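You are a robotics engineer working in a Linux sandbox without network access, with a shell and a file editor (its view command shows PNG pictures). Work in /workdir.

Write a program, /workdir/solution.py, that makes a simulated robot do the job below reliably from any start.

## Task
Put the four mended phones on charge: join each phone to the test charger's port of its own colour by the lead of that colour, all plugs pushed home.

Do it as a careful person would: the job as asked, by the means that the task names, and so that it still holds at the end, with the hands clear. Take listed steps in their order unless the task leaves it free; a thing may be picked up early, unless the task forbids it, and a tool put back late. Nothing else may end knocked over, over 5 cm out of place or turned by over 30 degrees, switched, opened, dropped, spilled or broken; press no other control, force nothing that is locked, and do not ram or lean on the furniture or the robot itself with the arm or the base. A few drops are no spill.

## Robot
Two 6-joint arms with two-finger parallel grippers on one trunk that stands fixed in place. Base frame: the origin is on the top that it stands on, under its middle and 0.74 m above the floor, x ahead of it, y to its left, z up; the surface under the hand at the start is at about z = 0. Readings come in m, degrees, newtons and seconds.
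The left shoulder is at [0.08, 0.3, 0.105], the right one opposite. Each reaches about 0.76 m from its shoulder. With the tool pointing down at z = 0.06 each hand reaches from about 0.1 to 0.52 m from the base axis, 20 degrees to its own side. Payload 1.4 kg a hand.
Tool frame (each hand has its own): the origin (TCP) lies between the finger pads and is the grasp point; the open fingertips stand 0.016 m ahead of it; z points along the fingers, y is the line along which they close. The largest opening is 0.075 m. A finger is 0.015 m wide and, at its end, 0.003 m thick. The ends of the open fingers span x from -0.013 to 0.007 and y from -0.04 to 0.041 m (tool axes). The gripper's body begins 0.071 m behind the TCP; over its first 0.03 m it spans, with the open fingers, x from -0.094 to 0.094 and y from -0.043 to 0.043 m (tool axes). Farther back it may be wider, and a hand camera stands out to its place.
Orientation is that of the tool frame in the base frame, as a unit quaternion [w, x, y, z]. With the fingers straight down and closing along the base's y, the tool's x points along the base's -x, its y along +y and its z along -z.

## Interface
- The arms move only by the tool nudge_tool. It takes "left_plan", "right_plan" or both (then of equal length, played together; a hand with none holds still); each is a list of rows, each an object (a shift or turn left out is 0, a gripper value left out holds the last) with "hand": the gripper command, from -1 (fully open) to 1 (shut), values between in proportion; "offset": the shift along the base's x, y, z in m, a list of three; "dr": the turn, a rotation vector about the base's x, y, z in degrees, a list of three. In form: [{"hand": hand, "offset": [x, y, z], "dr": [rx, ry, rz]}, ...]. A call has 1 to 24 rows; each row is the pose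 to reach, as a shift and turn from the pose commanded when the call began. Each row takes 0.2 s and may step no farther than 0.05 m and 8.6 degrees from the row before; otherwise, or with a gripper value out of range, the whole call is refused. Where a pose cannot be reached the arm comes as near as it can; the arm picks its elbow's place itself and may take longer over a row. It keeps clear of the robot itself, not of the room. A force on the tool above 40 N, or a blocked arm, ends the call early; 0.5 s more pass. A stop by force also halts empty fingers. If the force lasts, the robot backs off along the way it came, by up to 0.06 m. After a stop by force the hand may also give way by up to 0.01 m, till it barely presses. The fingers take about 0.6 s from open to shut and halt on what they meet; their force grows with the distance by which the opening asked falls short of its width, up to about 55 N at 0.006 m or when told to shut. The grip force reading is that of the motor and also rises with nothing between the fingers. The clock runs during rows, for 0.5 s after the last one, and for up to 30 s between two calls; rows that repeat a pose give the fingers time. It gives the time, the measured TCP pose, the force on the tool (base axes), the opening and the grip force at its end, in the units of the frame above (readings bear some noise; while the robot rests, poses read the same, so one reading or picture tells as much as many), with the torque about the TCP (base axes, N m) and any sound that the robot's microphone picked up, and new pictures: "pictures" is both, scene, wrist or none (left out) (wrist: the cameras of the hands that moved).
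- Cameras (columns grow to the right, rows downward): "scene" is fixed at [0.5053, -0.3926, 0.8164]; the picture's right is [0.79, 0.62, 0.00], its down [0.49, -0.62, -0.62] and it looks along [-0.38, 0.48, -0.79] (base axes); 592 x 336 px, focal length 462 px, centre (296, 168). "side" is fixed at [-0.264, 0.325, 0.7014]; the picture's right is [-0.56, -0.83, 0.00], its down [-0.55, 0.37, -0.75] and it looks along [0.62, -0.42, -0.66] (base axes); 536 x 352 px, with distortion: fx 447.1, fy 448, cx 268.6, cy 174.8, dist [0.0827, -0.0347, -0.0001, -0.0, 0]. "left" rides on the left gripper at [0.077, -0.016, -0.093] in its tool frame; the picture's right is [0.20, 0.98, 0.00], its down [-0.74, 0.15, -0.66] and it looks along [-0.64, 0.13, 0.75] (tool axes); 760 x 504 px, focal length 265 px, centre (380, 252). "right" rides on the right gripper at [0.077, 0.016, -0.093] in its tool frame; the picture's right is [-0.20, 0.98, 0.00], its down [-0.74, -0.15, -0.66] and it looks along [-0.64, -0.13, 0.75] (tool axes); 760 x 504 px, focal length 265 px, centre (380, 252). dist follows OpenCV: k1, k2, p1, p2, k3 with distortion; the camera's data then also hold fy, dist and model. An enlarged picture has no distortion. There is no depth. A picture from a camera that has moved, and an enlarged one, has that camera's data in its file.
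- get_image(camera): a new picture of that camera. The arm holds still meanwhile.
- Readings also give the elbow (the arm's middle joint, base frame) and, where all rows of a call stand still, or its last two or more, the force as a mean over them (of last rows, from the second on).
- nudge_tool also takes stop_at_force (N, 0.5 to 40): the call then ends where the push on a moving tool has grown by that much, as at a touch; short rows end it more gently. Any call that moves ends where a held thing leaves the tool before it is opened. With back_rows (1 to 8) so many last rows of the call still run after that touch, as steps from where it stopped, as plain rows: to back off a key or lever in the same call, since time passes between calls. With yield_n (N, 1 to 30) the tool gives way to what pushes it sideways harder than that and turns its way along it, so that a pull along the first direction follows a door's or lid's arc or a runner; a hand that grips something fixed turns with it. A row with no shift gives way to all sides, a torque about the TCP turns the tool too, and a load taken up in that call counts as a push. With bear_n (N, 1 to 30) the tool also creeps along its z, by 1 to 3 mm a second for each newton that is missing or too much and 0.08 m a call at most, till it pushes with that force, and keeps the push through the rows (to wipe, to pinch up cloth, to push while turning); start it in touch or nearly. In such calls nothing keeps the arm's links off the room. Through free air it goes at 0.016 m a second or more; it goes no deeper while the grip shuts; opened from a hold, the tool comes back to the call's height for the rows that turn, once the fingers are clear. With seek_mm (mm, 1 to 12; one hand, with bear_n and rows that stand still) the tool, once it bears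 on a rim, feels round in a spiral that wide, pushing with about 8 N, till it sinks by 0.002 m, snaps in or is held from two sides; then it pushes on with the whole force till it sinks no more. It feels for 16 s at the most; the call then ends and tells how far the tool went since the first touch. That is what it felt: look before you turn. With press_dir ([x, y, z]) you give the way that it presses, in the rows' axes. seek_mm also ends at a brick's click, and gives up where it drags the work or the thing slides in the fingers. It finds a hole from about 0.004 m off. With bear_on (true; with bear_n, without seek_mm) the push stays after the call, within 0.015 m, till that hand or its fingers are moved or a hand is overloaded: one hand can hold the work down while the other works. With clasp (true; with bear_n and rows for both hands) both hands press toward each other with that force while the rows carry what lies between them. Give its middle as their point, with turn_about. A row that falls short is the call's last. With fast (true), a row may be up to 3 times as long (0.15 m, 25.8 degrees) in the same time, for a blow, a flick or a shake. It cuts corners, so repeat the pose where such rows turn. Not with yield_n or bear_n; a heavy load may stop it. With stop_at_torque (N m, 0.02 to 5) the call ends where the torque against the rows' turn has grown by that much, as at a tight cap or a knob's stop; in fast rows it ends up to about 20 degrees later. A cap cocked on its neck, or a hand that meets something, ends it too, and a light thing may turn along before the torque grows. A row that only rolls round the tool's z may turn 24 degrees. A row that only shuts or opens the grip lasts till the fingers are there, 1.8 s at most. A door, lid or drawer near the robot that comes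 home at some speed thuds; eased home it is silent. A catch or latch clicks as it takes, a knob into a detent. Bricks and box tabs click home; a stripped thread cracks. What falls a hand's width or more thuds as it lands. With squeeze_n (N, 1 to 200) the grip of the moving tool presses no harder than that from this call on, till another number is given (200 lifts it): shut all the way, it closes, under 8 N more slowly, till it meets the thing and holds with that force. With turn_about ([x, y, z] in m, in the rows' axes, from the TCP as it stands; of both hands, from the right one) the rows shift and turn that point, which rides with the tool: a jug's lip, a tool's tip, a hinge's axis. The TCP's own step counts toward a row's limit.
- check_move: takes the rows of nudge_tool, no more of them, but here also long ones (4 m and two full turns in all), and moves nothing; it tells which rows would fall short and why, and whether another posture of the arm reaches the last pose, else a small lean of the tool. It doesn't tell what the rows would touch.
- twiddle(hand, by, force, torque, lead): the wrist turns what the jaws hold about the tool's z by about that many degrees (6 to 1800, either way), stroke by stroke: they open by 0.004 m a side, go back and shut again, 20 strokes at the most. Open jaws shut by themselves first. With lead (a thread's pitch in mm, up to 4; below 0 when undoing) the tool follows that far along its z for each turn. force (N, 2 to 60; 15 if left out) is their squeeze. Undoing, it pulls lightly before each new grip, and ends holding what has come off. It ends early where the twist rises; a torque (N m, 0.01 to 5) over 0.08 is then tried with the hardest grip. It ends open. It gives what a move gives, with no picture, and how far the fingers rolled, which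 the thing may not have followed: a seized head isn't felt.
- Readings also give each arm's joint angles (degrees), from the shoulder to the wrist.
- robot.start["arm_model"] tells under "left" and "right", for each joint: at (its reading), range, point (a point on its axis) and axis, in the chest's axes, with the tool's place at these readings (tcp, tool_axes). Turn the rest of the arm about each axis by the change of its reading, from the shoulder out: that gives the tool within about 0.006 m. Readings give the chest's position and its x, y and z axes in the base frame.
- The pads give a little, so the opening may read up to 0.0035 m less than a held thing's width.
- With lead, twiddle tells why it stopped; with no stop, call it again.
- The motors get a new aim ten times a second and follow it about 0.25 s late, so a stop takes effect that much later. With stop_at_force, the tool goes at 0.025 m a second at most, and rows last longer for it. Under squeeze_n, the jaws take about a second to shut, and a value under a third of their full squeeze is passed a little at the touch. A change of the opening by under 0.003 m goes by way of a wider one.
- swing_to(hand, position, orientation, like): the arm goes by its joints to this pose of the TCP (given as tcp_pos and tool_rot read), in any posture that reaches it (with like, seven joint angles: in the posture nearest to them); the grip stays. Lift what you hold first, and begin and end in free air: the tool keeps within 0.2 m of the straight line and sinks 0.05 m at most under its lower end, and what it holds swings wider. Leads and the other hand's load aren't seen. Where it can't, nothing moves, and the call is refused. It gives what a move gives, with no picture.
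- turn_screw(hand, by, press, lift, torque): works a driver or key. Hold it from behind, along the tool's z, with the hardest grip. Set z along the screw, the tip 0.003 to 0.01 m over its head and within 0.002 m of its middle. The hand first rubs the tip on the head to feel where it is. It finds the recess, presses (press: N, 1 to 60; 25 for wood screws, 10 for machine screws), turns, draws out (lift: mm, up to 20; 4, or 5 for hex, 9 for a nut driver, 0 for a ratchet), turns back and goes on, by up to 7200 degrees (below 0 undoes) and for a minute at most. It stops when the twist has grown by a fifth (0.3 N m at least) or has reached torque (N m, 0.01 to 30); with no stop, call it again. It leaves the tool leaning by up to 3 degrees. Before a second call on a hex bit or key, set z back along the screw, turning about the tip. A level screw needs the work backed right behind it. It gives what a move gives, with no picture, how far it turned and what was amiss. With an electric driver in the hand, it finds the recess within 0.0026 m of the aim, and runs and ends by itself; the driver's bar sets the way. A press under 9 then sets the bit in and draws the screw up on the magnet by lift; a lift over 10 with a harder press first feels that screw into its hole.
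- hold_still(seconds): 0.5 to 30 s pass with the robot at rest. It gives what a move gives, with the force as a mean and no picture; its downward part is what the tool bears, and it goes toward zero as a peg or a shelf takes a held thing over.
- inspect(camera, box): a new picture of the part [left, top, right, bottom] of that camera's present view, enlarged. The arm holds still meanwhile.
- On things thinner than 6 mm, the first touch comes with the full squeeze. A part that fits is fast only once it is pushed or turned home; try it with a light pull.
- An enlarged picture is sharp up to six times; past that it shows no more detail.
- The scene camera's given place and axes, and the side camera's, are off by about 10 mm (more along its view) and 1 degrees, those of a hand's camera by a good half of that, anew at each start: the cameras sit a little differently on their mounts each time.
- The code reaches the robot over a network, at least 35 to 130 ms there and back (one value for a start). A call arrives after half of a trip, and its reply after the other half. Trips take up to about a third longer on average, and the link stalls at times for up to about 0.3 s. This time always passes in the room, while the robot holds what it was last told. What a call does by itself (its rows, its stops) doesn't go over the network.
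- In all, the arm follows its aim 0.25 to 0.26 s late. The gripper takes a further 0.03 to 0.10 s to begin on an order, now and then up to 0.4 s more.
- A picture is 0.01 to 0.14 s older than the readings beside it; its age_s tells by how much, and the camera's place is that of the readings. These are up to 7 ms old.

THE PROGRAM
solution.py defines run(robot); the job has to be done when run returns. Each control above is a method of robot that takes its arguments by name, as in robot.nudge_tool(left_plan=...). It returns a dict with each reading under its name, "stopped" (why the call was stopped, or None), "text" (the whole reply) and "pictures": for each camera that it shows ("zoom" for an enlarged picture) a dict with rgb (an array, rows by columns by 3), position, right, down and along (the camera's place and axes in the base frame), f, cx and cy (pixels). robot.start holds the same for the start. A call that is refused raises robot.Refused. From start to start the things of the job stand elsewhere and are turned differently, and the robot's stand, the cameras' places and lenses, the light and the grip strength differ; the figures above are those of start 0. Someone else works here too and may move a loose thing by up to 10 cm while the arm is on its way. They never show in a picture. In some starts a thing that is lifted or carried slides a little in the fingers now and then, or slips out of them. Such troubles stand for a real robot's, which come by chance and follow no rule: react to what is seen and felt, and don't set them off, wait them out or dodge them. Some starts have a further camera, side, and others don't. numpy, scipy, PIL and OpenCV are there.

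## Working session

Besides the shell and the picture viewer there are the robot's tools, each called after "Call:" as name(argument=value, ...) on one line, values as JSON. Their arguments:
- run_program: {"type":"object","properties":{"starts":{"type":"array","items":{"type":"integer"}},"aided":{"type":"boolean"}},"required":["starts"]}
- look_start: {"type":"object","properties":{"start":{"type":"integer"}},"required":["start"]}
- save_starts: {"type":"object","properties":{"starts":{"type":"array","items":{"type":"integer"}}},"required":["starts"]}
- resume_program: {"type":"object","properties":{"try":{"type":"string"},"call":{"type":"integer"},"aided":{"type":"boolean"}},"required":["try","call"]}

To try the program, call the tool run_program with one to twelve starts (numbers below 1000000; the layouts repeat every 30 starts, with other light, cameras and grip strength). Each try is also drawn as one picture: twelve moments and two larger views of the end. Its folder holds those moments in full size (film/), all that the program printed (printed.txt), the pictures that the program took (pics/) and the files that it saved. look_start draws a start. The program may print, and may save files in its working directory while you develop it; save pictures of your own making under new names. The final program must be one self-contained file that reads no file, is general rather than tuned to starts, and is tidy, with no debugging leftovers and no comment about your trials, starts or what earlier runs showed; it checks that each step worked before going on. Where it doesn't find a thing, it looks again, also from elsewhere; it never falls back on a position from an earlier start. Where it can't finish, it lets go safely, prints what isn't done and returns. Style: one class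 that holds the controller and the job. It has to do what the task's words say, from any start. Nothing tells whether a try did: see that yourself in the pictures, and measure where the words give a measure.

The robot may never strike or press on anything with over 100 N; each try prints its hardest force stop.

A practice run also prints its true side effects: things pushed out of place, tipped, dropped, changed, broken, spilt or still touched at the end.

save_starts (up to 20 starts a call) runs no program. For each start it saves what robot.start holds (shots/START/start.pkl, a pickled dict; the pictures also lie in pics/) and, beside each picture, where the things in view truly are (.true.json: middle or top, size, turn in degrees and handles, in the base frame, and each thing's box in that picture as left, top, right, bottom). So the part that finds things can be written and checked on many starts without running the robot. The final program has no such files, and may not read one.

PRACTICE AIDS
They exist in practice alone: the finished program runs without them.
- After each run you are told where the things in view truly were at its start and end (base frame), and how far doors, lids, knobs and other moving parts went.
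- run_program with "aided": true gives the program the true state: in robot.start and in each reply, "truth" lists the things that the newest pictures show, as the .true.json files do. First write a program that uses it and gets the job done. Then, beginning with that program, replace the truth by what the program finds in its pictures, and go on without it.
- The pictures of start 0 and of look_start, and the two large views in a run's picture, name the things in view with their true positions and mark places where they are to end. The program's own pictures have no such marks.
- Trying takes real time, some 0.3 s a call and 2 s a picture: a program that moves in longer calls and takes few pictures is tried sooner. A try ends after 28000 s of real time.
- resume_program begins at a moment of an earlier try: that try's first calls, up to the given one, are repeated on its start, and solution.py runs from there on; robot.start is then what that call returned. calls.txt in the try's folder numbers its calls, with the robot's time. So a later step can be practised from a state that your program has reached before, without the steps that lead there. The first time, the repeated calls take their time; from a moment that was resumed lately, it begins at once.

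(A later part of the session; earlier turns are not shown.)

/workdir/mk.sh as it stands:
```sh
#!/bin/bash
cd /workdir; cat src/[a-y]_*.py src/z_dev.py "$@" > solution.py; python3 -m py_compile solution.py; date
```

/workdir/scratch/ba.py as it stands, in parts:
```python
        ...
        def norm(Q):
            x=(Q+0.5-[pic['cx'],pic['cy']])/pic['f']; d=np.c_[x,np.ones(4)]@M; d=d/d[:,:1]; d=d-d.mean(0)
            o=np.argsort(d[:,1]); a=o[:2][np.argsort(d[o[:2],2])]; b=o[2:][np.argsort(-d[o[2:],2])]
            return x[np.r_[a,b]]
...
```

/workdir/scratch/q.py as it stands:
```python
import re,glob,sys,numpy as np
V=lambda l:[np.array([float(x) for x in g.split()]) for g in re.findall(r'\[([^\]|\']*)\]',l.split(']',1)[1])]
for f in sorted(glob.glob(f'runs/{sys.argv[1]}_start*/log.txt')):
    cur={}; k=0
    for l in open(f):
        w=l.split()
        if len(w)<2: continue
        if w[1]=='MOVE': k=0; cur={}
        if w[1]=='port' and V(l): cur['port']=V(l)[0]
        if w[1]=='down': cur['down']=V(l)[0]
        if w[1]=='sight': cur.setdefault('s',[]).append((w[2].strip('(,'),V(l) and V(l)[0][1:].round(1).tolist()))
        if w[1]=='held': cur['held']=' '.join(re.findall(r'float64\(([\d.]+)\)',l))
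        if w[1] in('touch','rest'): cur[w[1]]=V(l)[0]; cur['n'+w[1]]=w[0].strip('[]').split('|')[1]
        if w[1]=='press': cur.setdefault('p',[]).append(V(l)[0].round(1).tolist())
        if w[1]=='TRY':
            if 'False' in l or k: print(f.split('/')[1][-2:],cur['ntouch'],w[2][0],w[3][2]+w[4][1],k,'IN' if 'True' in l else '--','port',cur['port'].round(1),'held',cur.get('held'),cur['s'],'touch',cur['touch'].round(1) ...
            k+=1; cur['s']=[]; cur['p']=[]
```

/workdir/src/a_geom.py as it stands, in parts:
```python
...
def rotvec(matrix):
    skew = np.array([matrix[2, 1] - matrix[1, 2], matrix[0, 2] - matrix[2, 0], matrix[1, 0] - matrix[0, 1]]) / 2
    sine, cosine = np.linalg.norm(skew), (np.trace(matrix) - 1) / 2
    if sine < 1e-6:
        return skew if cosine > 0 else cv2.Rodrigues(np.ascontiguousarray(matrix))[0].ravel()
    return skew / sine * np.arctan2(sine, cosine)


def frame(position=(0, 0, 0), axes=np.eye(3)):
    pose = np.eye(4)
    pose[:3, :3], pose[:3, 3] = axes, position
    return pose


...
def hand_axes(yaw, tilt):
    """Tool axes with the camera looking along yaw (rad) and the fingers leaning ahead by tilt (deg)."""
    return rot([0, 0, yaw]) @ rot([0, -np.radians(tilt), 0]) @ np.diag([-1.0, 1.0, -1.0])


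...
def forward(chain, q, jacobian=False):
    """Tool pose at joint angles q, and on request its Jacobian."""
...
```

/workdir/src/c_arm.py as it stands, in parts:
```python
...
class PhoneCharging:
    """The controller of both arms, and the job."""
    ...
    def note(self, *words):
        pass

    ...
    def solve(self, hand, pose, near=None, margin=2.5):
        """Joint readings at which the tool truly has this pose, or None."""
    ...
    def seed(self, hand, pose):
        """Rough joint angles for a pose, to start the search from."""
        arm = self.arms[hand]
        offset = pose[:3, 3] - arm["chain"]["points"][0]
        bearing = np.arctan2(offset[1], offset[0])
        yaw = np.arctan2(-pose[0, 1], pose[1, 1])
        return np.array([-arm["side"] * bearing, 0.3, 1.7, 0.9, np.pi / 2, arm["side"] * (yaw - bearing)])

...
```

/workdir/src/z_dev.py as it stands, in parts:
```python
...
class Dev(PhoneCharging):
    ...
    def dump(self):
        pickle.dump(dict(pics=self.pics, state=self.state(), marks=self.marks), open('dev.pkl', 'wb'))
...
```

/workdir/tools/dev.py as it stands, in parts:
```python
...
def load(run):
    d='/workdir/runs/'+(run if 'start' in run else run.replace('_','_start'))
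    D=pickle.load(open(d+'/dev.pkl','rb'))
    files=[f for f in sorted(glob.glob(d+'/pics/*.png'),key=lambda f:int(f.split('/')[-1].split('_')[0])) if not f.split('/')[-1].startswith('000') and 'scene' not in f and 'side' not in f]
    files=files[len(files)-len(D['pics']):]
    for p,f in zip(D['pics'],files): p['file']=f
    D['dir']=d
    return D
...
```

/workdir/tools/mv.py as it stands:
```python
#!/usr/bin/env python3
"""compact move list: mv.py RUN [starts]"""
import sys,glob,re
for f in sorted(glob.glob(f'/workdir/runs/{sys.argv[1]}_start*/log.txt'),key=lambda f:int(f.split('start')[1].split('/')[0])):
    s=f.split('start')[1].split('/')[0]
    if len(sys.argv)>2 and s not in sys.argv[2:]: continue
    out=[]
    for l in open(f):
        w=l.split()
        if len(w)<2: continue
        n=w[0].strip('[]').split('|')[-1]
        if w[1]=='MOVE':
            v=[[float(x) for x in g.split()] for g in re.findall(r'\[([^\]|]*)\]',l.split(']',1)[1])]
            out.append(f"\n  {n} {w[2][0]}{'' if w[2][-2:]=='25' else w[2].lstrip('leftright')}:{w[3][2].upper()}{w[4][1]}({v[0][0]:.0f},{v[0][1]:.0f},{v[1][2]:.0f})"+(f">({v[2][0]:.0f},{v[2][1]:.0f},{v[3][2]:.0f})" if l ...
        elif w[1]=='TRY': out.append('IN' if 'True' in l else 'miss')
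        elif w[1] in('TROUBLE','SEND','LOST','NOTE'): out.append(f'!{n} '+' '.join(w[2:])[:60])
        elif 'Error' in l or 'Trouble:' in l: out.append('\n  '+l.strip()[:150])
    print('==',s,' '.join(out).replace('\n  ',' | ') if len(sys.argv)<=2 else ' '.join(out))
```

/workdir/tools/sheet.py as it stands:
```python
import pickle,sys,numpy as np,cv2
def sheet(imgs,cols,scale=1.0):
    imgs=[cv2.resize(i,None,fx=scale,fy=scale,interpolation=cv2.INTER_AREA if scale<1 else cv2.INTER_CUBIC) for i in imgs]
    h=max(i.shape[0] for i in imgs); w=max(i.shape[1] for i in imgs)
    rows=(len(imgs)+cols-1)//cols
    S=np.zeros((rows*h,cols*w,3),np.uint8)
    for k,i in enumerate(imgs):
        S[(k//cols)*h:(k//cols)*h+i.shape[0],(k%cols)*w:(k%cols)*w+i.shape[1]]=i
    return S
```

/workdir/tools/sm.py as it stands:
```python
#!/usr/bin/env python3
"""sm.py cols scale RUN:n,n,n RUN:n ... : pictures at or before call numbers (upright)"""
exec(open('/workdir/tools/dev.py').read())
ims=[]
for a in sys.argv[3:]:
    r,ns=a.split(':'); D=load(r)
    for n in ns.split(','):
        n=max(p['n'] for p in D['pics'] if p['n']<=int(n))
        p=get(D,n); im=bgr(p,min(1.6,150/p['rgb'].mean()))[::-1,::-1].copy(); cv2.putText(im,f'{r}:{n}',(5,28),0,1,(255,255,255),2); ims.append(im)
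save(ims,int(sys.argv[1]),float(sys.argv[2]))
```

```bash
cd /workdir && python3 tools/mv.py 030; python3 scratch/q2.py 030 | head -1; python3 scratch/q.py 030 | cut -c1-230
```

```text
== 60  | 44 l12:Yn(290,134,-27)>(193,131,1)  | 68 l0:Rn(312,264,-27)>(190,275,1) !75 None clock: 145.1 !75 the left arm did not get through its move  | 83 l0:Rw(254,203,-36)>(191,203,1)  | 97 l0:Rn(226,265,-18)>(190,275,1) !100 None clock: 201.2 !100 the left arm did not get through its move  | 105 l0:Rw(190,201,0)>(172,166,1)  | 119 l:Bn(254,-80,-18)>(180,-139,1)  | 144 l:Gw(367,-58,0) miss miss IN  | 193 l:Gn(325,-44,-36) miss IN  | 237 l:Yw(222,74,9) IN  | 259 r:Yn(237,181,72) IN  | 287 r:Rw(171,161,0)>(174,94,1)  | 305 r:Rw(172,97,-9)>(194,77,1)  | 323 r:Rw(184,75,0)>(193,149,1)  | 339 r:Rw(188,154,9)>(194,95,1) !348 the fingers do not get round the plug  | 357 r:Bw(204,-54,0) IN  | 381 l:Bn(213,-155,-90) !390 the fingers do not get round the plug  | 394 l:Bn(212,-154,-90) !403 the fingers do not get round the plug  | 407 lT:Bn(212,-154,-90)>(242,-124,-90)  | 418 l:Bn(247,-136,-81) IN  | 444 r:Rw(189,155,9)>(194,95,1)  | 458 l:Rw(191,99,-0) IN  | 480 rT:Rn(210,256,90)>(240,226,90)  | 492 l:Rn(228,241,81) IN
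== 62  | 48 l:Rw(375,187,18)>(288,109,18)  | 63 r:Gw(395,-34,18)>(252,-65,1)  | 77 r:Gw(262,-63,36)>(252,-91,1)  | 95 r:Yw(319,44,-27)>(227,-25,1)  | 113 l:Yn(273,109,9)>(225,47,1)  | 128 l12:Rn(312,212,9)>(242,174,1)  | 145 r:Gw(258,-84,27)>(337,-96,1)  | 161 r:Gw(331,-97,-0) IN  | 183 l:Gn(351,-160,-54) IN  | 214 r:Bw(316,-56,9) IN  | 238 r:Bn(389,-130,-18) IN  | 261 r:Yw(230,-31,-9) miss IN  | 297 r:Yn(301,111,63) miss IN  | 332 l:Rw(266,93,-0) IN  | 353 l:Rn(282,210,81) IN
== 64  | 43 r12:Bn(273,-204,9)>(227,-210,-2)  | 59 r:Gw(367,-9,-27)>(235,-12,-2)  | 73 r:Gn(259,-69,9)>(232,-84,-2)  | 90 l:Rw(289,142,-18)>(330,175,-2)  | 104 l:Rn(321,235,0)>(332,290,-2)  | 120 l:Yw(341,71,-27) IN  | 144 r:Yn(378,124,36) miss IN  | 188 l:Rw(322,190,-18) IN  | 209 l:Rn(335,224,63) IN  | 232 l:Gw(237,-10,0) IN  | 255 l:Gn(260,-98,-81) IN  | 280 r:Bw(258,-131,-0) IN  | 303 l:Bn(258,-217,-90)>(231,-102,-2)  | 318 r:Bn(245,-123,-45) IN
== 70  | 45 r12:Bw(359,-156,-18)>(227,-150,-1)  | 63 r:Yw(370,1,0)>(267,-48,0)  | 77 r12:Gn(297,-101,-18)>(227,-204,-1)  | 91 l:Gw(284,-54,9)>(207,-132,-1)  | 112 r:Yw(261,-75,-36) IN  | 136 r:Yn(377,72,9) IN  | 165 l:Rw(313,178,18) IN  | 187 l:Rn(303,233,72) IN  | 215 r0:Gn(202,-198,9)>(228,-168,-1)  | 233 r12:Gn(226,-170,9)>(207,-186,-1)  | 249 r12:Gn(204,-190,-0)>(228,-161,-1)  | 265 r12:Gn(225,-166,9)>(207,-186,-1)  | 281 r12:Gn(204,-190,0)>(208,-156,-1)  | 295 r:Gw(211,-120,-9)>(209,12,-1)  | 311 l:Gw(209,6,9) IN  | 337 l:Gn(212,-146,-108) IN  | 363 l:Bw(232,-124,18) IN  | 387 r:Bn(273,-191,-72) IN
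== 77  | 44 l12:Rn(272,337,9)>(181,435,-0) !51 stopped in row 16 (left hand): the arm was blocked (forearm  !51 the left arm did not get through its move  | 59 l0:Yw(266,153,-36)>(159,147,-0)  | 73 l0:Rw(247,303,18)>(179,183,-0)  | 91 l:Gw(305,64,-27) IN  | 113 l:Gn(277,1,-45) IN  | 149 l:Bw(301,-57,18) IN  | 172 r:Bn(309,-70,-36) IN  | 199 r:Yw(157,148,0) IN  | 224 r:Rw(196,173,0)>(158,129,-0) !233 the fingers do not get round the plug  | 239 r:Rw(196,176,0)>(158,111,-0) !248 the fingers do not get round the plug  | 256 rT:Rw(197,179,0)>(107,149,0) !258 None clock: 537.4 !258 the right arm did not get through its move !259 None clock: 538.4 !260 None clock: 539.2 !261 None clock: 540.5 !262 None clock: 541.3  | 271 r:Rw(197,178,0)>(159,147,-0) !276 the fingers do not get round the plug  | 282 r:Rw(198,176,0)>(159,147,-0) !287 the fingers do not get round the plug  | 293 rT:Rw(200,175,0)>(110,145,0) !295 None clock: 622.3 !295 the right arm did not get through its move
== 79  | 42 l:Yw(348,115,18)>(188,98,1)  | 56 l0:Yn(221,163,-9)>(186,170,1)  | 72 l0:Rn(284,279,-27)>(184,278,1) !79 None clock: 151.0 !79 the left arm did not get through its move  | 87 l0:Rw(236,215,-36)>(186,206,1)  | 101 l0:Rn(222,276,-9)>(184,278,1) !104 None clock: 206.1 !104 the left arm did not get through its move  | 109 l0:Rn(223,274,-9)>(184,278,1) !112 None clock: 221.5 !112 the left arm did not get through its move !117 the cable cannot be got at  | 121 l0:Rn(223,274,-9)>(184,278,1) !124 None clock: 244.9 !124 the left arm did not get through its move  | 129 l0:Rn(222,274,-9)>(184,278,1) !132 None clock: 259.5 !132 the left arm did not get through its move
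== 82  | 48 l:Rw(366,149,-27)>(239,148,-1)  | 62 l:Yw(329,39,18)>(218,40,-1)  | 76 l:Yn(252,102,-18)>(219,112,-1)  | 92 l:Gw(375,-38,-18) IN  | 115 l:Gn(355,-98,-36) IN  | 145 r:Bw(363,-185,0) IN  | 169 r:Bn(356,-208,-45) IN  | 193 l:Yw(219,33,-9) IN  | 215 r:Yn(260,131,81) miss IN  | 252 r:Rw(236,149,-9) IN  | 278 l:Rn(290,192,72) IN
== 84  | 44 l:Yw(379,22,18)>(209,10,0)  | 63 l:Gw(357,-17,0) IN  | 87 l:Gn(358,-88,-27) IN  | 117 r:Bw(400,-185,-27) IN  | 140 r:Bn(352,-198,-45) IN  | 164 r:Yw(211,5,-9) IN  | 187 r:Yn(293,105,63) IN  | 212 l:Rw(254,131,9) IN  | 233 r:Rn(270,213,81)>(229,118,0)  | 248 l:Rn(244,141,36) IN
== 86  | 44 l:Gw(356,-10,-18)>(287,67,-18)  | 60 l12:Yn(310,124,18)>(227,221,1)  | 74 l:Yn(231,229,45)>(347,224,1)  | 90 l:Yn(346,227,0)>(347,260,1)  | 106 l:Yw(292,68,-54)>(349,170,1)  | 123 l:Gn(304,-44,-18)>(232,23,1)  | 141 l:Yw(345,170,0) IN  | 167 l:Yn(298,220,81)>(354,-46,1)  | 180 r:Yn(370,-43,-45) IN  | 205 l:Gw(262,94,-9)>(231,95,1)  | 226 l:Rw(307,192,0) IN  | 248 l:Rn(322,231,63) IN  | 274 l:Gw(227,98,0) IN  | 300 l:Gn(325,-61,-36) IN  | 327 r:Bw(265,-117,-18) IN  | 348 l:Bn(264,-197,-81)>(236,-103,1)  | 363 r:Bn(254,-117,-36) IN
== 87  | 44 r:Rw(314,86,-0)>(203,123,2)  | 62 l:Yw(342,51,9)>(228,-5,2)  | 79 l:Gw(313,-21,27) IN  | 104 l:Gn(327,-88,-45) miss IN  | 142 r:Bw(372,-159,-36) IN  | 165 r:Bn(336,-201,-54) IN  | 189 r:Yw(225,-12,-0) IN  | 212 r:Yn(279,110,72) miss miss miss IN  | 279 r:Rw(199,122,-0) IN  | 304 l:Rn(262,184,72) IN
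== 88  | 42 l:Yw(360,74,-36)>(228,62,0)  | 56 r:Yn(252,126,-9)>(227,134,0)  | 74 l12:Rw(380,222,9)>(227,224,0)  | 90 l:Gw(342,-36,0) IN  | 117 l:Gn(348,-99,-36) IN  | 146 r:Bw(363,-178,9) IN  | 168 r:Bn(358,-199,-45) IN  | 194 l:Yw(226,60,0) IN  | 218 r:Yn(263,151,81) IN  | 246 l12:Rw(226,223,-9)>(227,170,0)  | 258 r:Rw(224,172,0) IN  | 284 r:Rn(253,207,81)>(227,116,0)  | 301 l:Rn(245,138,45) IN
== 89  | 45 r:Bw(320,-122,0)>(232,-135,0)  | 59 r12:Bn(269,-193,18)>(233,-207,0)  | 75 r:Gw(381,-13,0)>(211,-27,0)  | 94 r:Yw(294,8,0) IN  | 116 r:Yn(330,105,45) IN  | 143 l:Rw(353,194,9) IN  | 166 l:Rn(345,225,54) IN  | 193 l:Gw(214,-26,9) IN  | 216 l:Gn(284,-88,-63) miss IN  | 254 l:Bw(234,-132,9) IN  | 281 l:Bn(261,-190,-81)>(232,-99,0)  | 296 r:Bn(249,-108,-45) IN
85 0.8941176470588236
60 160 l gw 0 -- port [ 3.5  0.9 -2.3] held 0.31 0.6 [('34', [-0.8, 1.0]), ('17', [0.7, 0.3])] touch [-1.   1.6 -1.6] press [2.7, 1.3, -1.2] rest [-1.2  2.  -2.3]
60 171 l gw 1 -- port [ 3.5  0.9 -2.3] held 0.33 0.0 [('27', [-0.4, -0.2]), ('13', [0.2, 0.2])] touch [-1.   2.5 -1.2] press [2.5, 2.3, -1.3] rest [-1.1  2.9 -2.3]
60 185 l gw 2 IN port [ 3.5  0.9 -2.3] held 0.33 0.0 [('29', [-0.3, 0.1]), ('15', [0.1, 0.1])] touch [ 0.4 -0.1  0.9] press [11.1, -0.7, 2.0] rest [ 8.  -0.2  0.9]
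60 211 l gn 0 -- port [ 6.3  0.6 -3.7] held 0.24 0.2 [('12', [-1.0, 0.2]), ('11', [-0.6, 0.5])] touch [-1.3 -0.8 -3.4] press [2.6, -0.0, -1.7] rest [-1.5 -1.1 -3.8]
60 224 l gn 1 IN port [ 6.3  0.6 -3.7] held 0.24 0.0 [('17', [1.3, -0.0]), ('20', [0.7, 0.2])] touch [-0.7  0.1  0.8] press [8.7, 1.1, 2.6] rest [5.2 0.3 0.8]
62 275 r yw 0 -- port [ 4.2  1.9 -2.1] held 0.3 0.2 [('23', [-0.5, -0.2]), ('16', [-0.3, -0.0])] touch [-2.4  0.2 -2.2] press [1.7, 0.5, -1.9] rest [-3.1 -0.3 -2.8]
62 286 r yw 1 IN port [ 4.2  1.9 -2.1] held 0.32 0.1 [('23', [0.2, 0.2]), ('15', [-0.3, 0.2])] touch [-1.1 -0.1  2. ] press [9.9, 0.2, 2.8] rest [ 6.2 -0.   2.3]
62 312 r yn 0 -- port [ 4.  -2.9 -3.7] held 0.18 0.8 [('12', [1.6, 0.3]), ('11', [1.1, 0.1])] touch [-2.1  0.3 -2.6] press [1.9, 0.2, -2.4] rest [-2.5 -0.7 -3.9]
62 324 r yn 1 IN port [ 4.  -2.9 -3.7] held 0.19 0.0 [('12', [-0.5, 0.2]), ('13', [0.4, 0.2])] touch [-1.8 -0.1  1.9] press [7.8, -1.3, 3.3] rest [ 4.  -1.4  2. ]
64 163 r yn 0 -- port [ 3.4 -3.2 -1.8] held 0.18 0.4 [('13', [0.7, -0.4]), ('18', [1.2, -0.4])] touch [-3.6  0.7 -3. ] press [6.5, -2.3, -1.1] rest [ 2.8  0.4 -2.3]
64 176 r yn 1 IN port [ 3.4 -3.2 -1.8] held 0.17 0.4 [('13', [-1.3, 0.0]), ('9', [-0.4, 0.3])] touch [-2.7  0.   2.5] press [6.8, -2.5, 3.9] rest [3.1 0.8 3.4]
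82 232 r yn 0 -- port [ 4.5 -3.2 -2.7] held 0.19 0.2 [('12', [2.2, 0.4]), ('9', [-0.3, -0.7])] touch [-2.1  1.4 -2.7] press [1.8, 0.1, -3.1] rest [ 3.7  1.4 -3.2]
82 244 r yn 1 IN port [ 4.5 -3.2 -2.7] held 0.22 0.0 [('17', [-1.7, -0.9]), ('22', [-0.9, 0.4])] touch [-2.1 -0.3  2.2] press [7.7, 0.0, 3.8] rest [3.9 1.  3. ]
87 120 l gn 0 -- port [ 4.5  0.7 -0.8] held 0.17 0.7 [('11', [-0.6, -0.6]), ('11', [-0.1, -0.1])] touch [-1.2 -1.3 -3. ] press [2.9, 0.5, -2.6] rest [-1.7 -1.4 -4.3]
87 132 l gn 1 IN port [ 4.5  0.7 -0.8] held 0.26 0.3 [('13', [-0.4, 0.2]), ('8', [0.0, -0.2])] touch [-0.9  0.   1.3] press [8.7, 3.1, 2.9] rest [5.3 1.6 2. ]
87 229 r yn 0 -- port [ 4.7 -2.1 -2.1] held 0.16 0.6 [('16', [1.1, -0.1]), ('19', [1.0, -0.2])] touch [-1.7  1.3 -2.8] press [8.2, -0.1, -1.1] rest [ 4.7  0.  -2.6]
87 242 r yn 1 -- port [ 4.7 -2.1 -2.1] held 0.18 0.0 [('19', [-1.5, -0.6]), ('15', [-0.7, 0.4])] touch [-1.5 -0.6 -2.8] press [8.2, -0.9, -1.0] rest [ 4.3  0.5 -2.4]
87 254 r yn 2 -- port [ 4.7 -2.1 -2.1] held 0.17 0.0 [('15', [0.7, -0.6]), ('12', [1.0, -0.3])] touch [ 1.   0.2 -4. ] press [4.2, -0.6, -2.9] rest [ 0.4 -0.1 -4.3]
87 271 r yn 3 IN port [ 2.6 -0.9 -2.5] held 0.22 0.4 [('26', [-0.8, 0.6]), ('22', [-0.4, 0.1])] touch [0.4 1.2 1.5] press [10.1, 0.5, 3.2] rest [6.6 0.8 2.2]
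89 233 l gn 0 -- port [ 5.4  4.1 -3.1] held 0.22 1.0 [('11', [-1.2, 0.8]), ('11', [-1.2, 0.1])] touch [ 0.1 -0.9 -0.4] press [3.8, 1.2, 1.3] rest [-0.1 -0.6  0. ]
89 246 l gn 1 IN port [ 5.4  4.1 -3.1] held 0.2 0.1 [('16', [-0.0, 0.2]), ('12', [1.2, 0.0])] touch [0.3 0.  0.9] press [9.8, 2.6, 2.9] rest [6.1 0.7 1.6]
```

```bash
cd /workdir && for s in 77 79 60; do grep -A40 "SEND" runs/030_start$s/log.txt | grep -i -e "SEND" -e "out of reach" -e "left_tcp_pos" -e "left_joint" -e "right_joint" -e "right_tcp" | cut -c1-420 | head -12; echo; done; python3 tools/sm.py 4 0.5 030_start62:313 030_start64:164 030_start82:233 030_start87:230,243,121 030_start60:212 030_start89:234
```

```text
[83|51] SEND stopped in row 16 (left hand): the arm was blocked (forearm on something outside); the commanded pose is now the measured one clock: 83.2
left_tcp_pos: [0.1521, 0.4595, 0.0597]
left_joint angles: [-57.4, -20.0, 0.0, 134.8, 57.3, 81.0, -52.1]
right_tcp_pos: [0.3846, -0.3061, 0.1303]
right_joint angles: [-0.9, 8.6, 0.0, 93.3, 64.7, 89.9, -1.0]
[537|258] SEND None clock: 537.4
left_tcp_pos: [0.3809, 0.3051, 0.1297]
left_joint angles: [-0.7, 8.7, 0.0, 93.3, 65.6, 91.1, 2.8]
right_tcp_pos: [0.1426, 0.1807, 0.0832]
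right_joint angles: [83.5, 45.2, 0.0, 50.8, 74.6, 113.8, 76.5]
right hand out of reach, approached as far as the arm can: row 21 (row 21: the arm would meet the other arm; short by 0.018 m and 1.0 degrees)
[538|259] SEND None clock: 538.4

[151|79] SEND None clock: 151.0
left_tcp_pos: [0.1877, 0.2775, 0.0364]
left_joint angles: [7.8, -18.6, 0.0, 140.6, 58.7, 91.3, 11.6]
left hand out of reach, approached as far as the arm can: row 17 (row 17: the arm would meet the robot's body; short by 0.008 m and 0.0 degrees)
right_tcp_pos: [0.3672, -0.3114, 0.1239]
right_joint angles: [-1.1, 9.1, 0.0, 94.1, 67.9, 91.2, -2.9]
[206|104] SEND None clock: 206.1
left_tcp_pos: [0.2272, 0.2737, 0.026]
left_joint angles: [10.4, -10.2, 0.0, 136.7, 51.8, 91.7, 1.0]
left hand out of reach, approached as far as the arm can: row 9 (row 9: the arm would meet the robot's body; short by 0.003 m and 0.0 degrees)
right_tcp_pos: [0.368, -0.3113, 0.1238]
right_joint angles: [-1.1, 9.2, 0.0, 94.1, 67.8, 91.1, -2.9]

[145|75] SEND None clock: 145.1
left_tcp_pos: [0.1901, 0.2788, 0.0642]
left_joint angles: [9.1, -19.4, 0.0, 134.7, 65.7, 91.1, 4.6]
left hand out of reach, approached as far as the arm can: row 11 (row 11: the arm would meet the robot's body; short by 0.004 m and 1.0 degrees)
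right_tcp_pos: [0.3585, -0.311, 0.1271]
right_joint angles: [-1.8, 8.5, 0.0, 94.1, 70.0, 90.6, 0.5]
[201|100] SEND None clock: 201.2
left_tcp_pos: [0.2226, 0.2672, 0.0246]
left_joint angles: [13.5, -8.1, 0.0, 135.8, 53.2, 91.0, -4.3]
left hand out of reach, approached as far as the arm can: row 11 (row 11: the arm would meet the robot's body; short by 0.004 m and 0.0 degrees)
right_tcp_pos: [0.3608, -0.3113, 0.1275]
right_joint angles: [-1.9, 8.8, 0.0, 93.7, 69.8, 90.5, 0.4]
```

View /workdir/scratch/a.png

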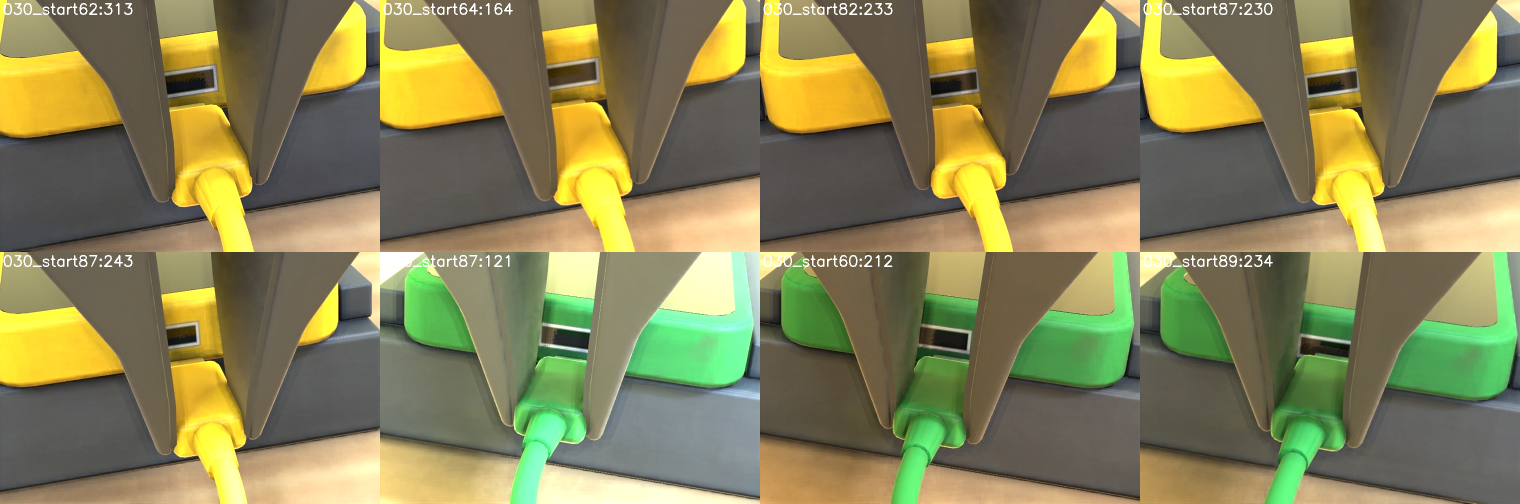

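```bash
cd /workdir && cat > scratch/e15.py <<'EOF'
def experiment(job):
    out=[]; hand='left'; arm=job.arms[hand]
    job.note('axis',arm['chain']['points'],job.arms['right']['chain']['points'][0])
    origin=forward(arm['chain'],arm['aim'])
    def probe(poses,tag):
        rows=[{'offset':(p[:3,3]-origin[:3,3]).tolist(),'dr':np.degrees(rotvec(p[:3,:3]@origin[:3,:3].T)).tolist()} for p in poses]
        try: t=job.robot.check_move(left_plan=rows)['text']
        except Exception as e: t='EXC '+str(e)
        out.append((tag,poses,t))
    for z in (0.016,0.07):
        for tilt in (0,12.5,25):
            for yaw in (-80,-40,0,40,80):
                for bear in (-75,-50,-25,0,25,50):
                    d=np.array([np.cos(np.radians(bear)),np.sin(np.radians(bear))])
                    probe([frame([*([0.08,0.3]+d*r),z],hand_axes(np.radians(yaw),tilt)) for r in np.arange(0.28,0.06,-0.01)],('own',z,tilt,yaw,bear))
                if tilt!=12.5 and abs(yaw)!=40:
                  for bear in (30,55,80):
                    d=np.array([np.cos(np.radians(bear)),np.sin(np.radians(bear))])
                    probe([frame([*([0.08,-0.3]+d*r),z],hand_axes(np.radians(yaw),tilt)) for r in np.arange(0.28,0.06,-0.01)],('other',z,tilt,yaw,bear))
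    pickle.dump((out,arm),open('probe.pkl','wb'))
    job.note(out[12][2]); job.note(out[7][2])
EOF
./mk.sh scratch/e15.py; ls runs/030_start77/film; grep -A12 "224\] MOVE" runs/030_start77/log.txt | cut -c1-170
```

```text
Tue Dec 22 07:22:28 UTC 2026
00_0s.png
01_22s.png
02_57s.png
03_90s.png
04_120s.png
05_152s.png
06_207s.png
07_258s.png
08_326s.png
09_405s.png
10_533s.png
11_638s.png
[457|224] MOVE right25 ('red', 'wide') [195.57 173.09   4.05] [0. 0. 0.] -> [158.49 128.96   4.  ] [ 0.    0.   -0.46]
[466|227]   close 0.92 (np.float64(0.94), '[194.42 172.55  10.92] [ 0.36  0.49 -2.15]') 0.94
[466|227]   fork blue 0
[466|227]   fork green 0
[468|229]   close 0.83 (np.float64(0.88), '[197.57 172.39  10.67] [-2.98  2.04 -2.03]') 0.79 0.88
[468|229]   fork blue 0
[468|229]   fork green 0
[468|229]   down [-3.45  2.28 -0.99] [ 3.87  2.2  -0.64] [-0.22 -1.    0.22]
[472|231]   close 0.81 (np.float64(0.73), '[196.56 172.53  11.22] [-3.21  2.86 -2.23]') 0.73 0.58
[472|231]   fork blue 0
[472|231]   fork green 0
[472|231]   down [-2.65  6.08  2.29] [ 1.58  5.67 -3.23] [-1.29 -0.47 -0.1 ]
[476|233]   close 0.85 (np.float64(0.91), '[197.28 172.52  10.78] [-0.59  2.19 -2.05]') 0.79 0.91
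```

Call:
run_program(starts=[79])

```text
start 79: the program ran to its end; ended at 21 s after 216 calls; force stops 0; side effects: none; picture: runs/031_start79/film.png
truly, at the start (base frame, m): green lead middle [0.212, -0.027, 0.002]; wide green plug middle [0.282, 0.036, 0.004], turned -71.0 degrees; narrow green plug middle [0.306, -0.032, 0.004], turned -71.0 degrees; red lead middle [0.195, 0.29, 0.002]; wide red plug middle [0.252, 0.214, 0.004], turned -120.0 degrees; narrow red plug middle [0.288, 0.276, 0.004], turned -120.0 degrees; blue lead middle [0.19, -0.123, 0.002]; wide blue plug middle [0.273, -0.077, 0.004], turned -83.0 degrees; narrow blue plug middle [0.281, -0.148, 0.004], turned -83.0 degrees; yellow lead middle [0.26, 0.114, 0.002]; wide yellow plug middle [0.354, 0.11, 0.004], turned -70.0 degrees; narrow yellow plug middle [0.329, 0.178, 0.004], turned -70.0 degrees; green phone middle [0.459, 0.275, 0.031], turned -90.0 degrees; large camera middle [0.365, -0.309, 0.016], turned -86.0 degrees; logic board middle [0.365, -0.365, 0.015], turned -86.0 degrees; red phone middle [0.459, 0.187, 0.031], turned -90.0 degrees
truly, at the end (base frame, m): green lead middle [0.212, -0.027, 0.002]; wide green plug middle [0.282, 0.036, 0.004], turned -71.0 degrees; narrow green plug middle [0.306, -0.032, 0.004], turned -71.0 degrees; red lead middle [0.195, 0.29, 0.002]; wide red plug middle [0.252, 0.214, 0.004], turned -120.0 degrees; narrow red plug middle [0.288, 0.276, 0.004], turned -120.0 degrees; blue lead middle [0.19, -0.123, 0.002]; wide blue plug middle [0.273, -0.077, 0.004], turned -83.0 degrees; narrow blue plug middle [0.281, -0.148, 0.004], turned -83.0 degrees; yellow lead middle [0.26, 0.114, 0.002]; wide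 yellow plug middle [0.354, 0.11, 0.004], turned -70.0 degrees; narrow yellow plug middle [0.329, 0.178, 0.004], turned -70.0 degrees; green phone middle [0.459, 0.275, 0.031], turned -90.0 degrees; large camera middle [0.365, -0.309, 0.016], turned -86.0 degrees; logic board middle [0.365, -0.365, 0.015], turned -86.0 degrees; red phone middle [0.459, 0.187, 0.031], turned -90.0 degrees
```

```bash
cd /workdir && cut -c1-900 runs/031_start79/log.txt | head -30
```

```text
/workdir/runs/031_start79
[0|0] axis [[0.06 0.3  0.06]
 [0.08 0.3  0.1 ]
 [0.19 0.3  0.34]
 [0.44 0.3  0.35]
 [0.48 0.3  0.28]
 [0.44 0.3  0.25]] [ 0.06 -0.3   0.06]
[0|216] left hand would fall short: row 18, 19, 20, 21, 22, 23 (row 18: the arm would meet the robot's body; short by 0.006 m and 0.0 degrees; no clear posture reaches the last pose from here; it does with the tool turned by [-3.0, 30.0, 0.0] degrees about the base axes)
[0|216] left hand would fall short: row 12, 13, 14, 15, 16, 17, 18, 19, 20, 21, 22, 23 (row 12: joint 4 at its end (1 is at the shoulder); short by 0.011 m and 0.0 degrees; no clear posture reaches the last pose from here)
```

```bash
cd /workdir && cat > scratch/q.py <<'EOF'
import re
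exec(open('/workdir/tools/dev.py').read())
out,arm=pickle.load(open('runs/031_start79/probe.pkl','rb'))
j=PhoneCharging.__new__(PhoneCharging); j.arms={'left':arm}
from collections import Counter
why=Counter(); rows=[]
for tag,poses,t in out:
    m=re.search(r'\(row (\d+): ([^;]*); short by ([\d.]+)',t)
    k=int(m[1])-1 if m else len(poses); reason=m[2] if m else t[:30]
    why[reason]+=1
    mine=[j.solve('left',p,j.seed('left',p),1.5) is not None for p in poses]
    bad=[i for i in range(k,len(poses)) if mine[i]]
    short=[int(x)-1 for x in re.findall(r'\d+',t.split('(')[0])] if m else []
    bad=[i for i in bad if i in short]
    rows.append((tag,poses,k,reason,float(m[3]) if m else 0,bad))
    if bad: print(tag,k,reason,m[3],'mine allows',len(bad),'more; tcp',poses[k][:3,3]*1e3,'cam',(poses[k]@arm['mount'])[:3,3]*1e3)
print(why); pickle.dump(rows,open('scratch/probe_rows.pkl','wb'))
EOF
python3 scratch/q.py | cut -c1-190
```

```text
('own', 0.016, 0, -80, -75) 13 the arm would meet the robot's body 0.011 mine allows 2 more; tcp [118.82 155.11  16.  ] cam [ 89.19 228.59 109.97]
('own', 0.016, 0, -80, -50) 16 the arm would meet the robot's body 0.012 mine allows 1 more; tcp [157.13 208.07  16.  ] cam [127.5  281.55 109.97]
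('own', 0.016, 0, -80, 50) 0 joint 6 at its end (1 is at the shoulder) 0.003 mine allows 1 more; tcp [259.98 514.49  16.  ] cam [230.35 587.97 109.97]
('other', 0.016, 0, -80, 80) 10 the arm would meet the robot's body 0.007 mine allows 5 more; tcp [ 111.26 -122.73   16.  ] cam [ 81.62 -49.26 109.97]
('own', 0.016, 0, -40, -50) 14 the arm would meet the robot's body 0.006 mine allows 3 more; tcp [169.99 192.75  16.  ] cam [100.06 229.99 109.97]
('own', 0.016, 0, -40, -25) 14 the arm would meet the robot's body 0.006 mine allows 3 more; tcp [206.88 240.83  16.  ] cam [136.95 278.07 109.97]
('own', 0.016, 0, -40, 0) 17 the arm would meet the robot's body 0.006 mine allows 2 more; tcp [190. 300.  16.] cam [120.07 337.24 109.97]
('own', 0.016, 0, 0, -25) 18 the arm would meet the robot's body 0.006 mine allows 2 more; tcp [170.63 257.74  16.  ] cam [ 93.12 241.31 109.97]
('own', 0.016, 0, 0, 0) 14 the arm would meet the robot's body 0.005 mine allows 3 more; tcp [220. 300.  16.] cam [142.49 283.58 109.97]
('own', 0.016, 0, 0, 25) 14 the arm would meet the robot's body 0.006 mine allows 3 more; tcp [206.88 359.17  16.  ] cam [129.37 342.74 109.97]
('own', 0.016, 0, 0, 50) 17 the arm would meet the robot's body 0.005 mine allows 2 more; tcp [150.71 384.26  16.  ] cam [ 73.2  367.84 109.97]
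('other', 0.016, 0, 0, 80) 14 the arm would meet the robot's body 0.011 mine allows 5 more; tcp [ 104.31 -162.13   16.  ] cam [  26.8  -178.55  109.97]
('own', 0.016, 0, 40, -50) 17 the arm would meet the robot's body 0.007 mine allows 1 more; tcp [150.71 215.74  16.  ] cam [101.89 153.33 109.97]
('own', 0.016, 0, 40, 25) 18 the arm would meet the robot's body 0.009 mine allows 2 more; tcp [170.63 342.26  16.  ] cam [121.81 279.86 109.97]
('own', 0.016, 0, 40, 50) 13 the arm would meet the robot's body 0.005 mine allows 3 more; tcp [176.42 414.91  16.  ] cam [127.6  352.5  109.97]
('own', 0.016, 0, 80, 25) 19 the arm would meet the robot's body 0.009 mine allows 2 more; tcp [161.57 338.04  16.  ] cam [164.28 258.85 109.97]
('own', 0.016, 0, 80, 50) 17 the arm would meet the robot's body 0.005 mine allows 6 more; tcp [150.71 384.26  16.  ] cam [153.42 305.08 109.97]
('own', 0.016, 12.5, -40, -50) 12 the arm would meet the robot's body 0.012 mine allows 2 more; tcp [182.85 177.43  16.  ] cam [ 98.74 226.57  90.97]
('own', 0.016, 12.5, -40, -25) 12 the arm would meet the robot's body 0.012 mine allows 3 more; tcp [225.01 232.38  16.  ] cam [140.9  281.51  90.97]
('own', 0.016, 12.5, -40, 50) 17 the arm would meet the robot's body 0.005 mine allows 1 more; tcp [150.71 384.26  16.  ] cam [ 66.6  433.4   90.97]
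('own', 0.016, 12.5, 0, 0) 12 the arm would meet the robot's body 0.012 mine allows 3 more; tcp [240. 300.  16.] cam [143.99 283.58  90.97]
('own', 0.016, 12.5, 0, 25) 12 the arm would meet the robot's body 0.008 mine allows 3 more; tcp [225.01 367.62  16.  ] cam [129.   351.2   90.97]
('own', 0.016, 12.5, 0, 50) 17 the arm would meet the robot's body 0.011 mine allows 1 more; tcp [150.71 384.26  16.  ] cam [ 54.7  367.84  90.97]
('own', 0.016, 12.5, 40, 25) 15 the arm would meet the robot's body 0.004 mine allows 1 more; tcp [197.82 354.94  16.  ] cam [134.83 280.64  90.97]
('own', 0.016, 12.5, 40, 50) 11 the arm would meet the robot's body 0.01 mine allows 3 more; tcp [189.27 430.23  16.  ] cam [126.28 355.93  90.97]
('own', 0.016, 12.5, 80, 50) 17 the arm would meet the robot's body 0.012 mine allows 1 more; tcp [150.71 384.26  16.  ] cam [150.21 286.86  90.97]
('own', 0.016, 25, -80, 25) 17 the arm would meet the robot's body 0.007 mine allows 1 more; tcp [179.69 346.49  16.  ] cam [144.43 451.93  68.41]
('other', 0.016, 25, -80, 30) 16 the arm would meet the other arm 0.012 mine allows 7 more; tcp [ 183.92 -240.     16.  ] cam [ 148.65 -134.56   68.41]
('other', 0.016, 25, -80, 55) 15 the arm would meet the other arm 0.005 mine allows 8 more; tcp [ 154.56 -193.51   16.  ] cam [119.3  -88.07  68.41]
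('other', 0.016, 25, -80, 80) 14 the arm would meet the robot's body 0.013 mine allows 9 more; tcp [ 104.31 -162.13   16.  ] cam [ 69.04 -56.69  68.41]
('own', 0.016, 25, -40, 50) 16 the arm would meet the robot's body 0.006 mine allows 7 more; tcp [157.13 391.93  16.  ] cam [ 62.34 450.03  68.41]
('own', 0.016, 25, 0, 50) 18 the arm would meet the robot's body 0.005 mine allows 1 more; tcp [144.28 376.6   16.  ] cam [ 34.32 360.18  68.41]
('other', 0.016, 25, 0, 55) 13 the arm would meet the other arm 0.01 mine allows 5 more; tcp [ 166.04 -177.13   16.  ] cam [  56.07 -193.55   68.41]
('other', 0.016, 25, 0, 80) 0 the arm would meet the robot's body 0.06 mine allows 14 more; tcp [128.62 -24.25  16.  ] cam [ 18.66 -40.68  68.41]
('own', 0.016, 25, 40, 50) 10 the arm would meet the robot's body 0.008 mine allows 3 more; tcp [195.7  437.89  16.  ] cam [122.02 354.63  68.41]
('own', 0.016, 25, 80, -25) 17 the arm would meet the robot's body 0.004 mine allows 1 more; tcp [179.69 253.51  16.  ] cam [176.77 142.37  68.41]
('own', 0.07, 0, 80, 25) 19 the arm would meet the robot's body 0.009 mine allows 1 more; tcp [161.57 338.04  70.  ] cam [164.28 258.85 163.97]
('own', 0.07, 0, 80, 50) 19 the arm would meet the robot's body 0.01 mine allows 4 more; tcp [137.85 368.94  70.  ] cam [140.57 289.76 163.97]
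('own', 0.07, 12.5, 40, 50) 13 the arm would meet the robot's body 0.01 mine allows 1 more; tcp [176.42 414.91  70.  ] cam [113.43 340.61 144.97]
('other', 0.07, 25, -80, 30) 13 the arm would meet the other arm 0.011 mine allows 4 more; tcp [ 209.9 -225.    70. ] cam [ 174.64 -119.56  122.41]
('other', 0.07, 25, -80, 55) 15 the arm would meet the other arm 0.006 mine allows 8 more; tcp [ 154.56 -193.51   70.  ] cam [119.3  -88.07 122.41]
('other', 0.07, 25, -80, 80) 16 the arm would meet the robot's body 0.013 mine allows 7 more; tcp [ 100.84 -181.82   70.  ] cam [ 65.57 -76.38 122.41]
('own', 0.07, 25, -40, 50) 17 the arm would meet the robot's body 0.006 mine allows 5 more; tcp [150.71 384.26  70.  ] cam [ 55.91 442.37 122.41]
('own', 0.07, 25, 0, 50) 18 the arm would meet the robot's body 0.008 mine allows 1 more; tcp [144.28 376.6   70.  ] cam [ 34.32 360.18 122.41]
('other', 0.07, 25, 0, 55) 13 the arm would meet the other arm 0.012 mine allows 1 more; tcp [ 166.04 -177.13   70.  ] cam [  56.07 -193.55  122.41]
('own', 0.07, 25, 40, 50) 10 the arm would meet the robot's body 0.008 mine allows 3 more; tcp [195.7  437.89  70.  ] cam [122.02 354.63 122.41]
Counter({"the arm would meet the robot's body": 164, 'joint 6 at its end (1 is at the shoulder)': 30, 'joint 4 at its end (1 is at the shoulder)': 12, 'the arm would meet the other arm': 8, 
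```

```bash
cd /workdir && cat > scratch/q.py <<'EOF'
import re
exec(open('/workdir/tools/dev.py').read())
out,arm=pickle.load(open('runs/031_start79/probe.pkl','rb'))
j=PhoneCharging.__new__(PhoneCharging); j.arms={'left':arm}
ROOM=np.array([0.08,0.0])
P=[]
for tag,poses,t in out:
    m=re.search(r'\(row (\d+): ([^;]*); short by ([\d.]+)',t)
    short=[int(x)-1 for x in re.findall(r'\d+',t.split('(')[0])] if m else []
    if m and 'joint' in m[2]: poses=poses[:short[0]]
    for i,p in enumerate(poses):
        if j.solve('left',p,j.seed('left',p),1.5) is not None: P.append((i in short,p,tag))
bad=np.array([p[0] for p in P]); print(len(P),bad.sum())
def dist(pts,top):
    posts=np.array([[0,0,1],[0.06,0.3,top],[0.06,-0.3,1]])
    d=pts[:,None]-posts; d[...,2]=np.maximum(d[...,2],0); return np.linalg.norm(d,axis=2)
C=np.array([(p[1]@arm['mount'])[:3,3] for p in P]); T=np.array([p[1][:3,3] for p in P])
res=[]
for top in (0.08,0.1,0.12):
  dC,dT=dist(C,top),dist(T,top)
  for c0,c1,c2,t1,t2 in product((0.08,0.09,0.1),(0.08,0.084,0.088,0.092),(0.1,0.12,0.14),(0.11,0.12,0.125,0.13,0.135),(0.15,0.17,0.19)):
    ok=(dC>[c0,c1,c2]).all(1)&(dT>[0,t1,t2]).all(1)
    res.append(((ok&bad).sum(),(~ok&~bad).sum(),top,c0,c1,c2,t1,t2))
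for nb in range(0,8): print(min((r for r in res if r[0]<=nb),key=lambda r:r[1],default=None))
EOF
python3 scratch/q.py; python3 - <<'EOF'
import cv2
a=cv2.imread('/workdir/runs/030_start77/film/03_90s.png'); b=cv2.imread('/workdir/runs/030_start77/film/11_638s.png'); cv2.imwrite('/workdir/scratch/b.png',cv2.hconcat([a,b]))
EOF
SC=800 python3 tools/ov.py 3 1 030_start77:59,73,91,199,224,256; grep -c . /dev/null
```

```text
2619 202
None
None
None
None
(np.int64(4), np.int64(180), 0.1, 0.1, 0.088, 0.1, 0.135, 0.19)
(np.int64(5), np.int64(115), 0.1, 0.08, 0.088, 0.1, 0.135, 0.19)
(np.int64(6), np.int64(102), 0.1, 0.08, 0.088, 0.1, 0.13, 0.19)
(np.int64(6), np.int64(102), 0.1, 0.08, 0.088, 0.1, 0.13, 0.19)
0
```

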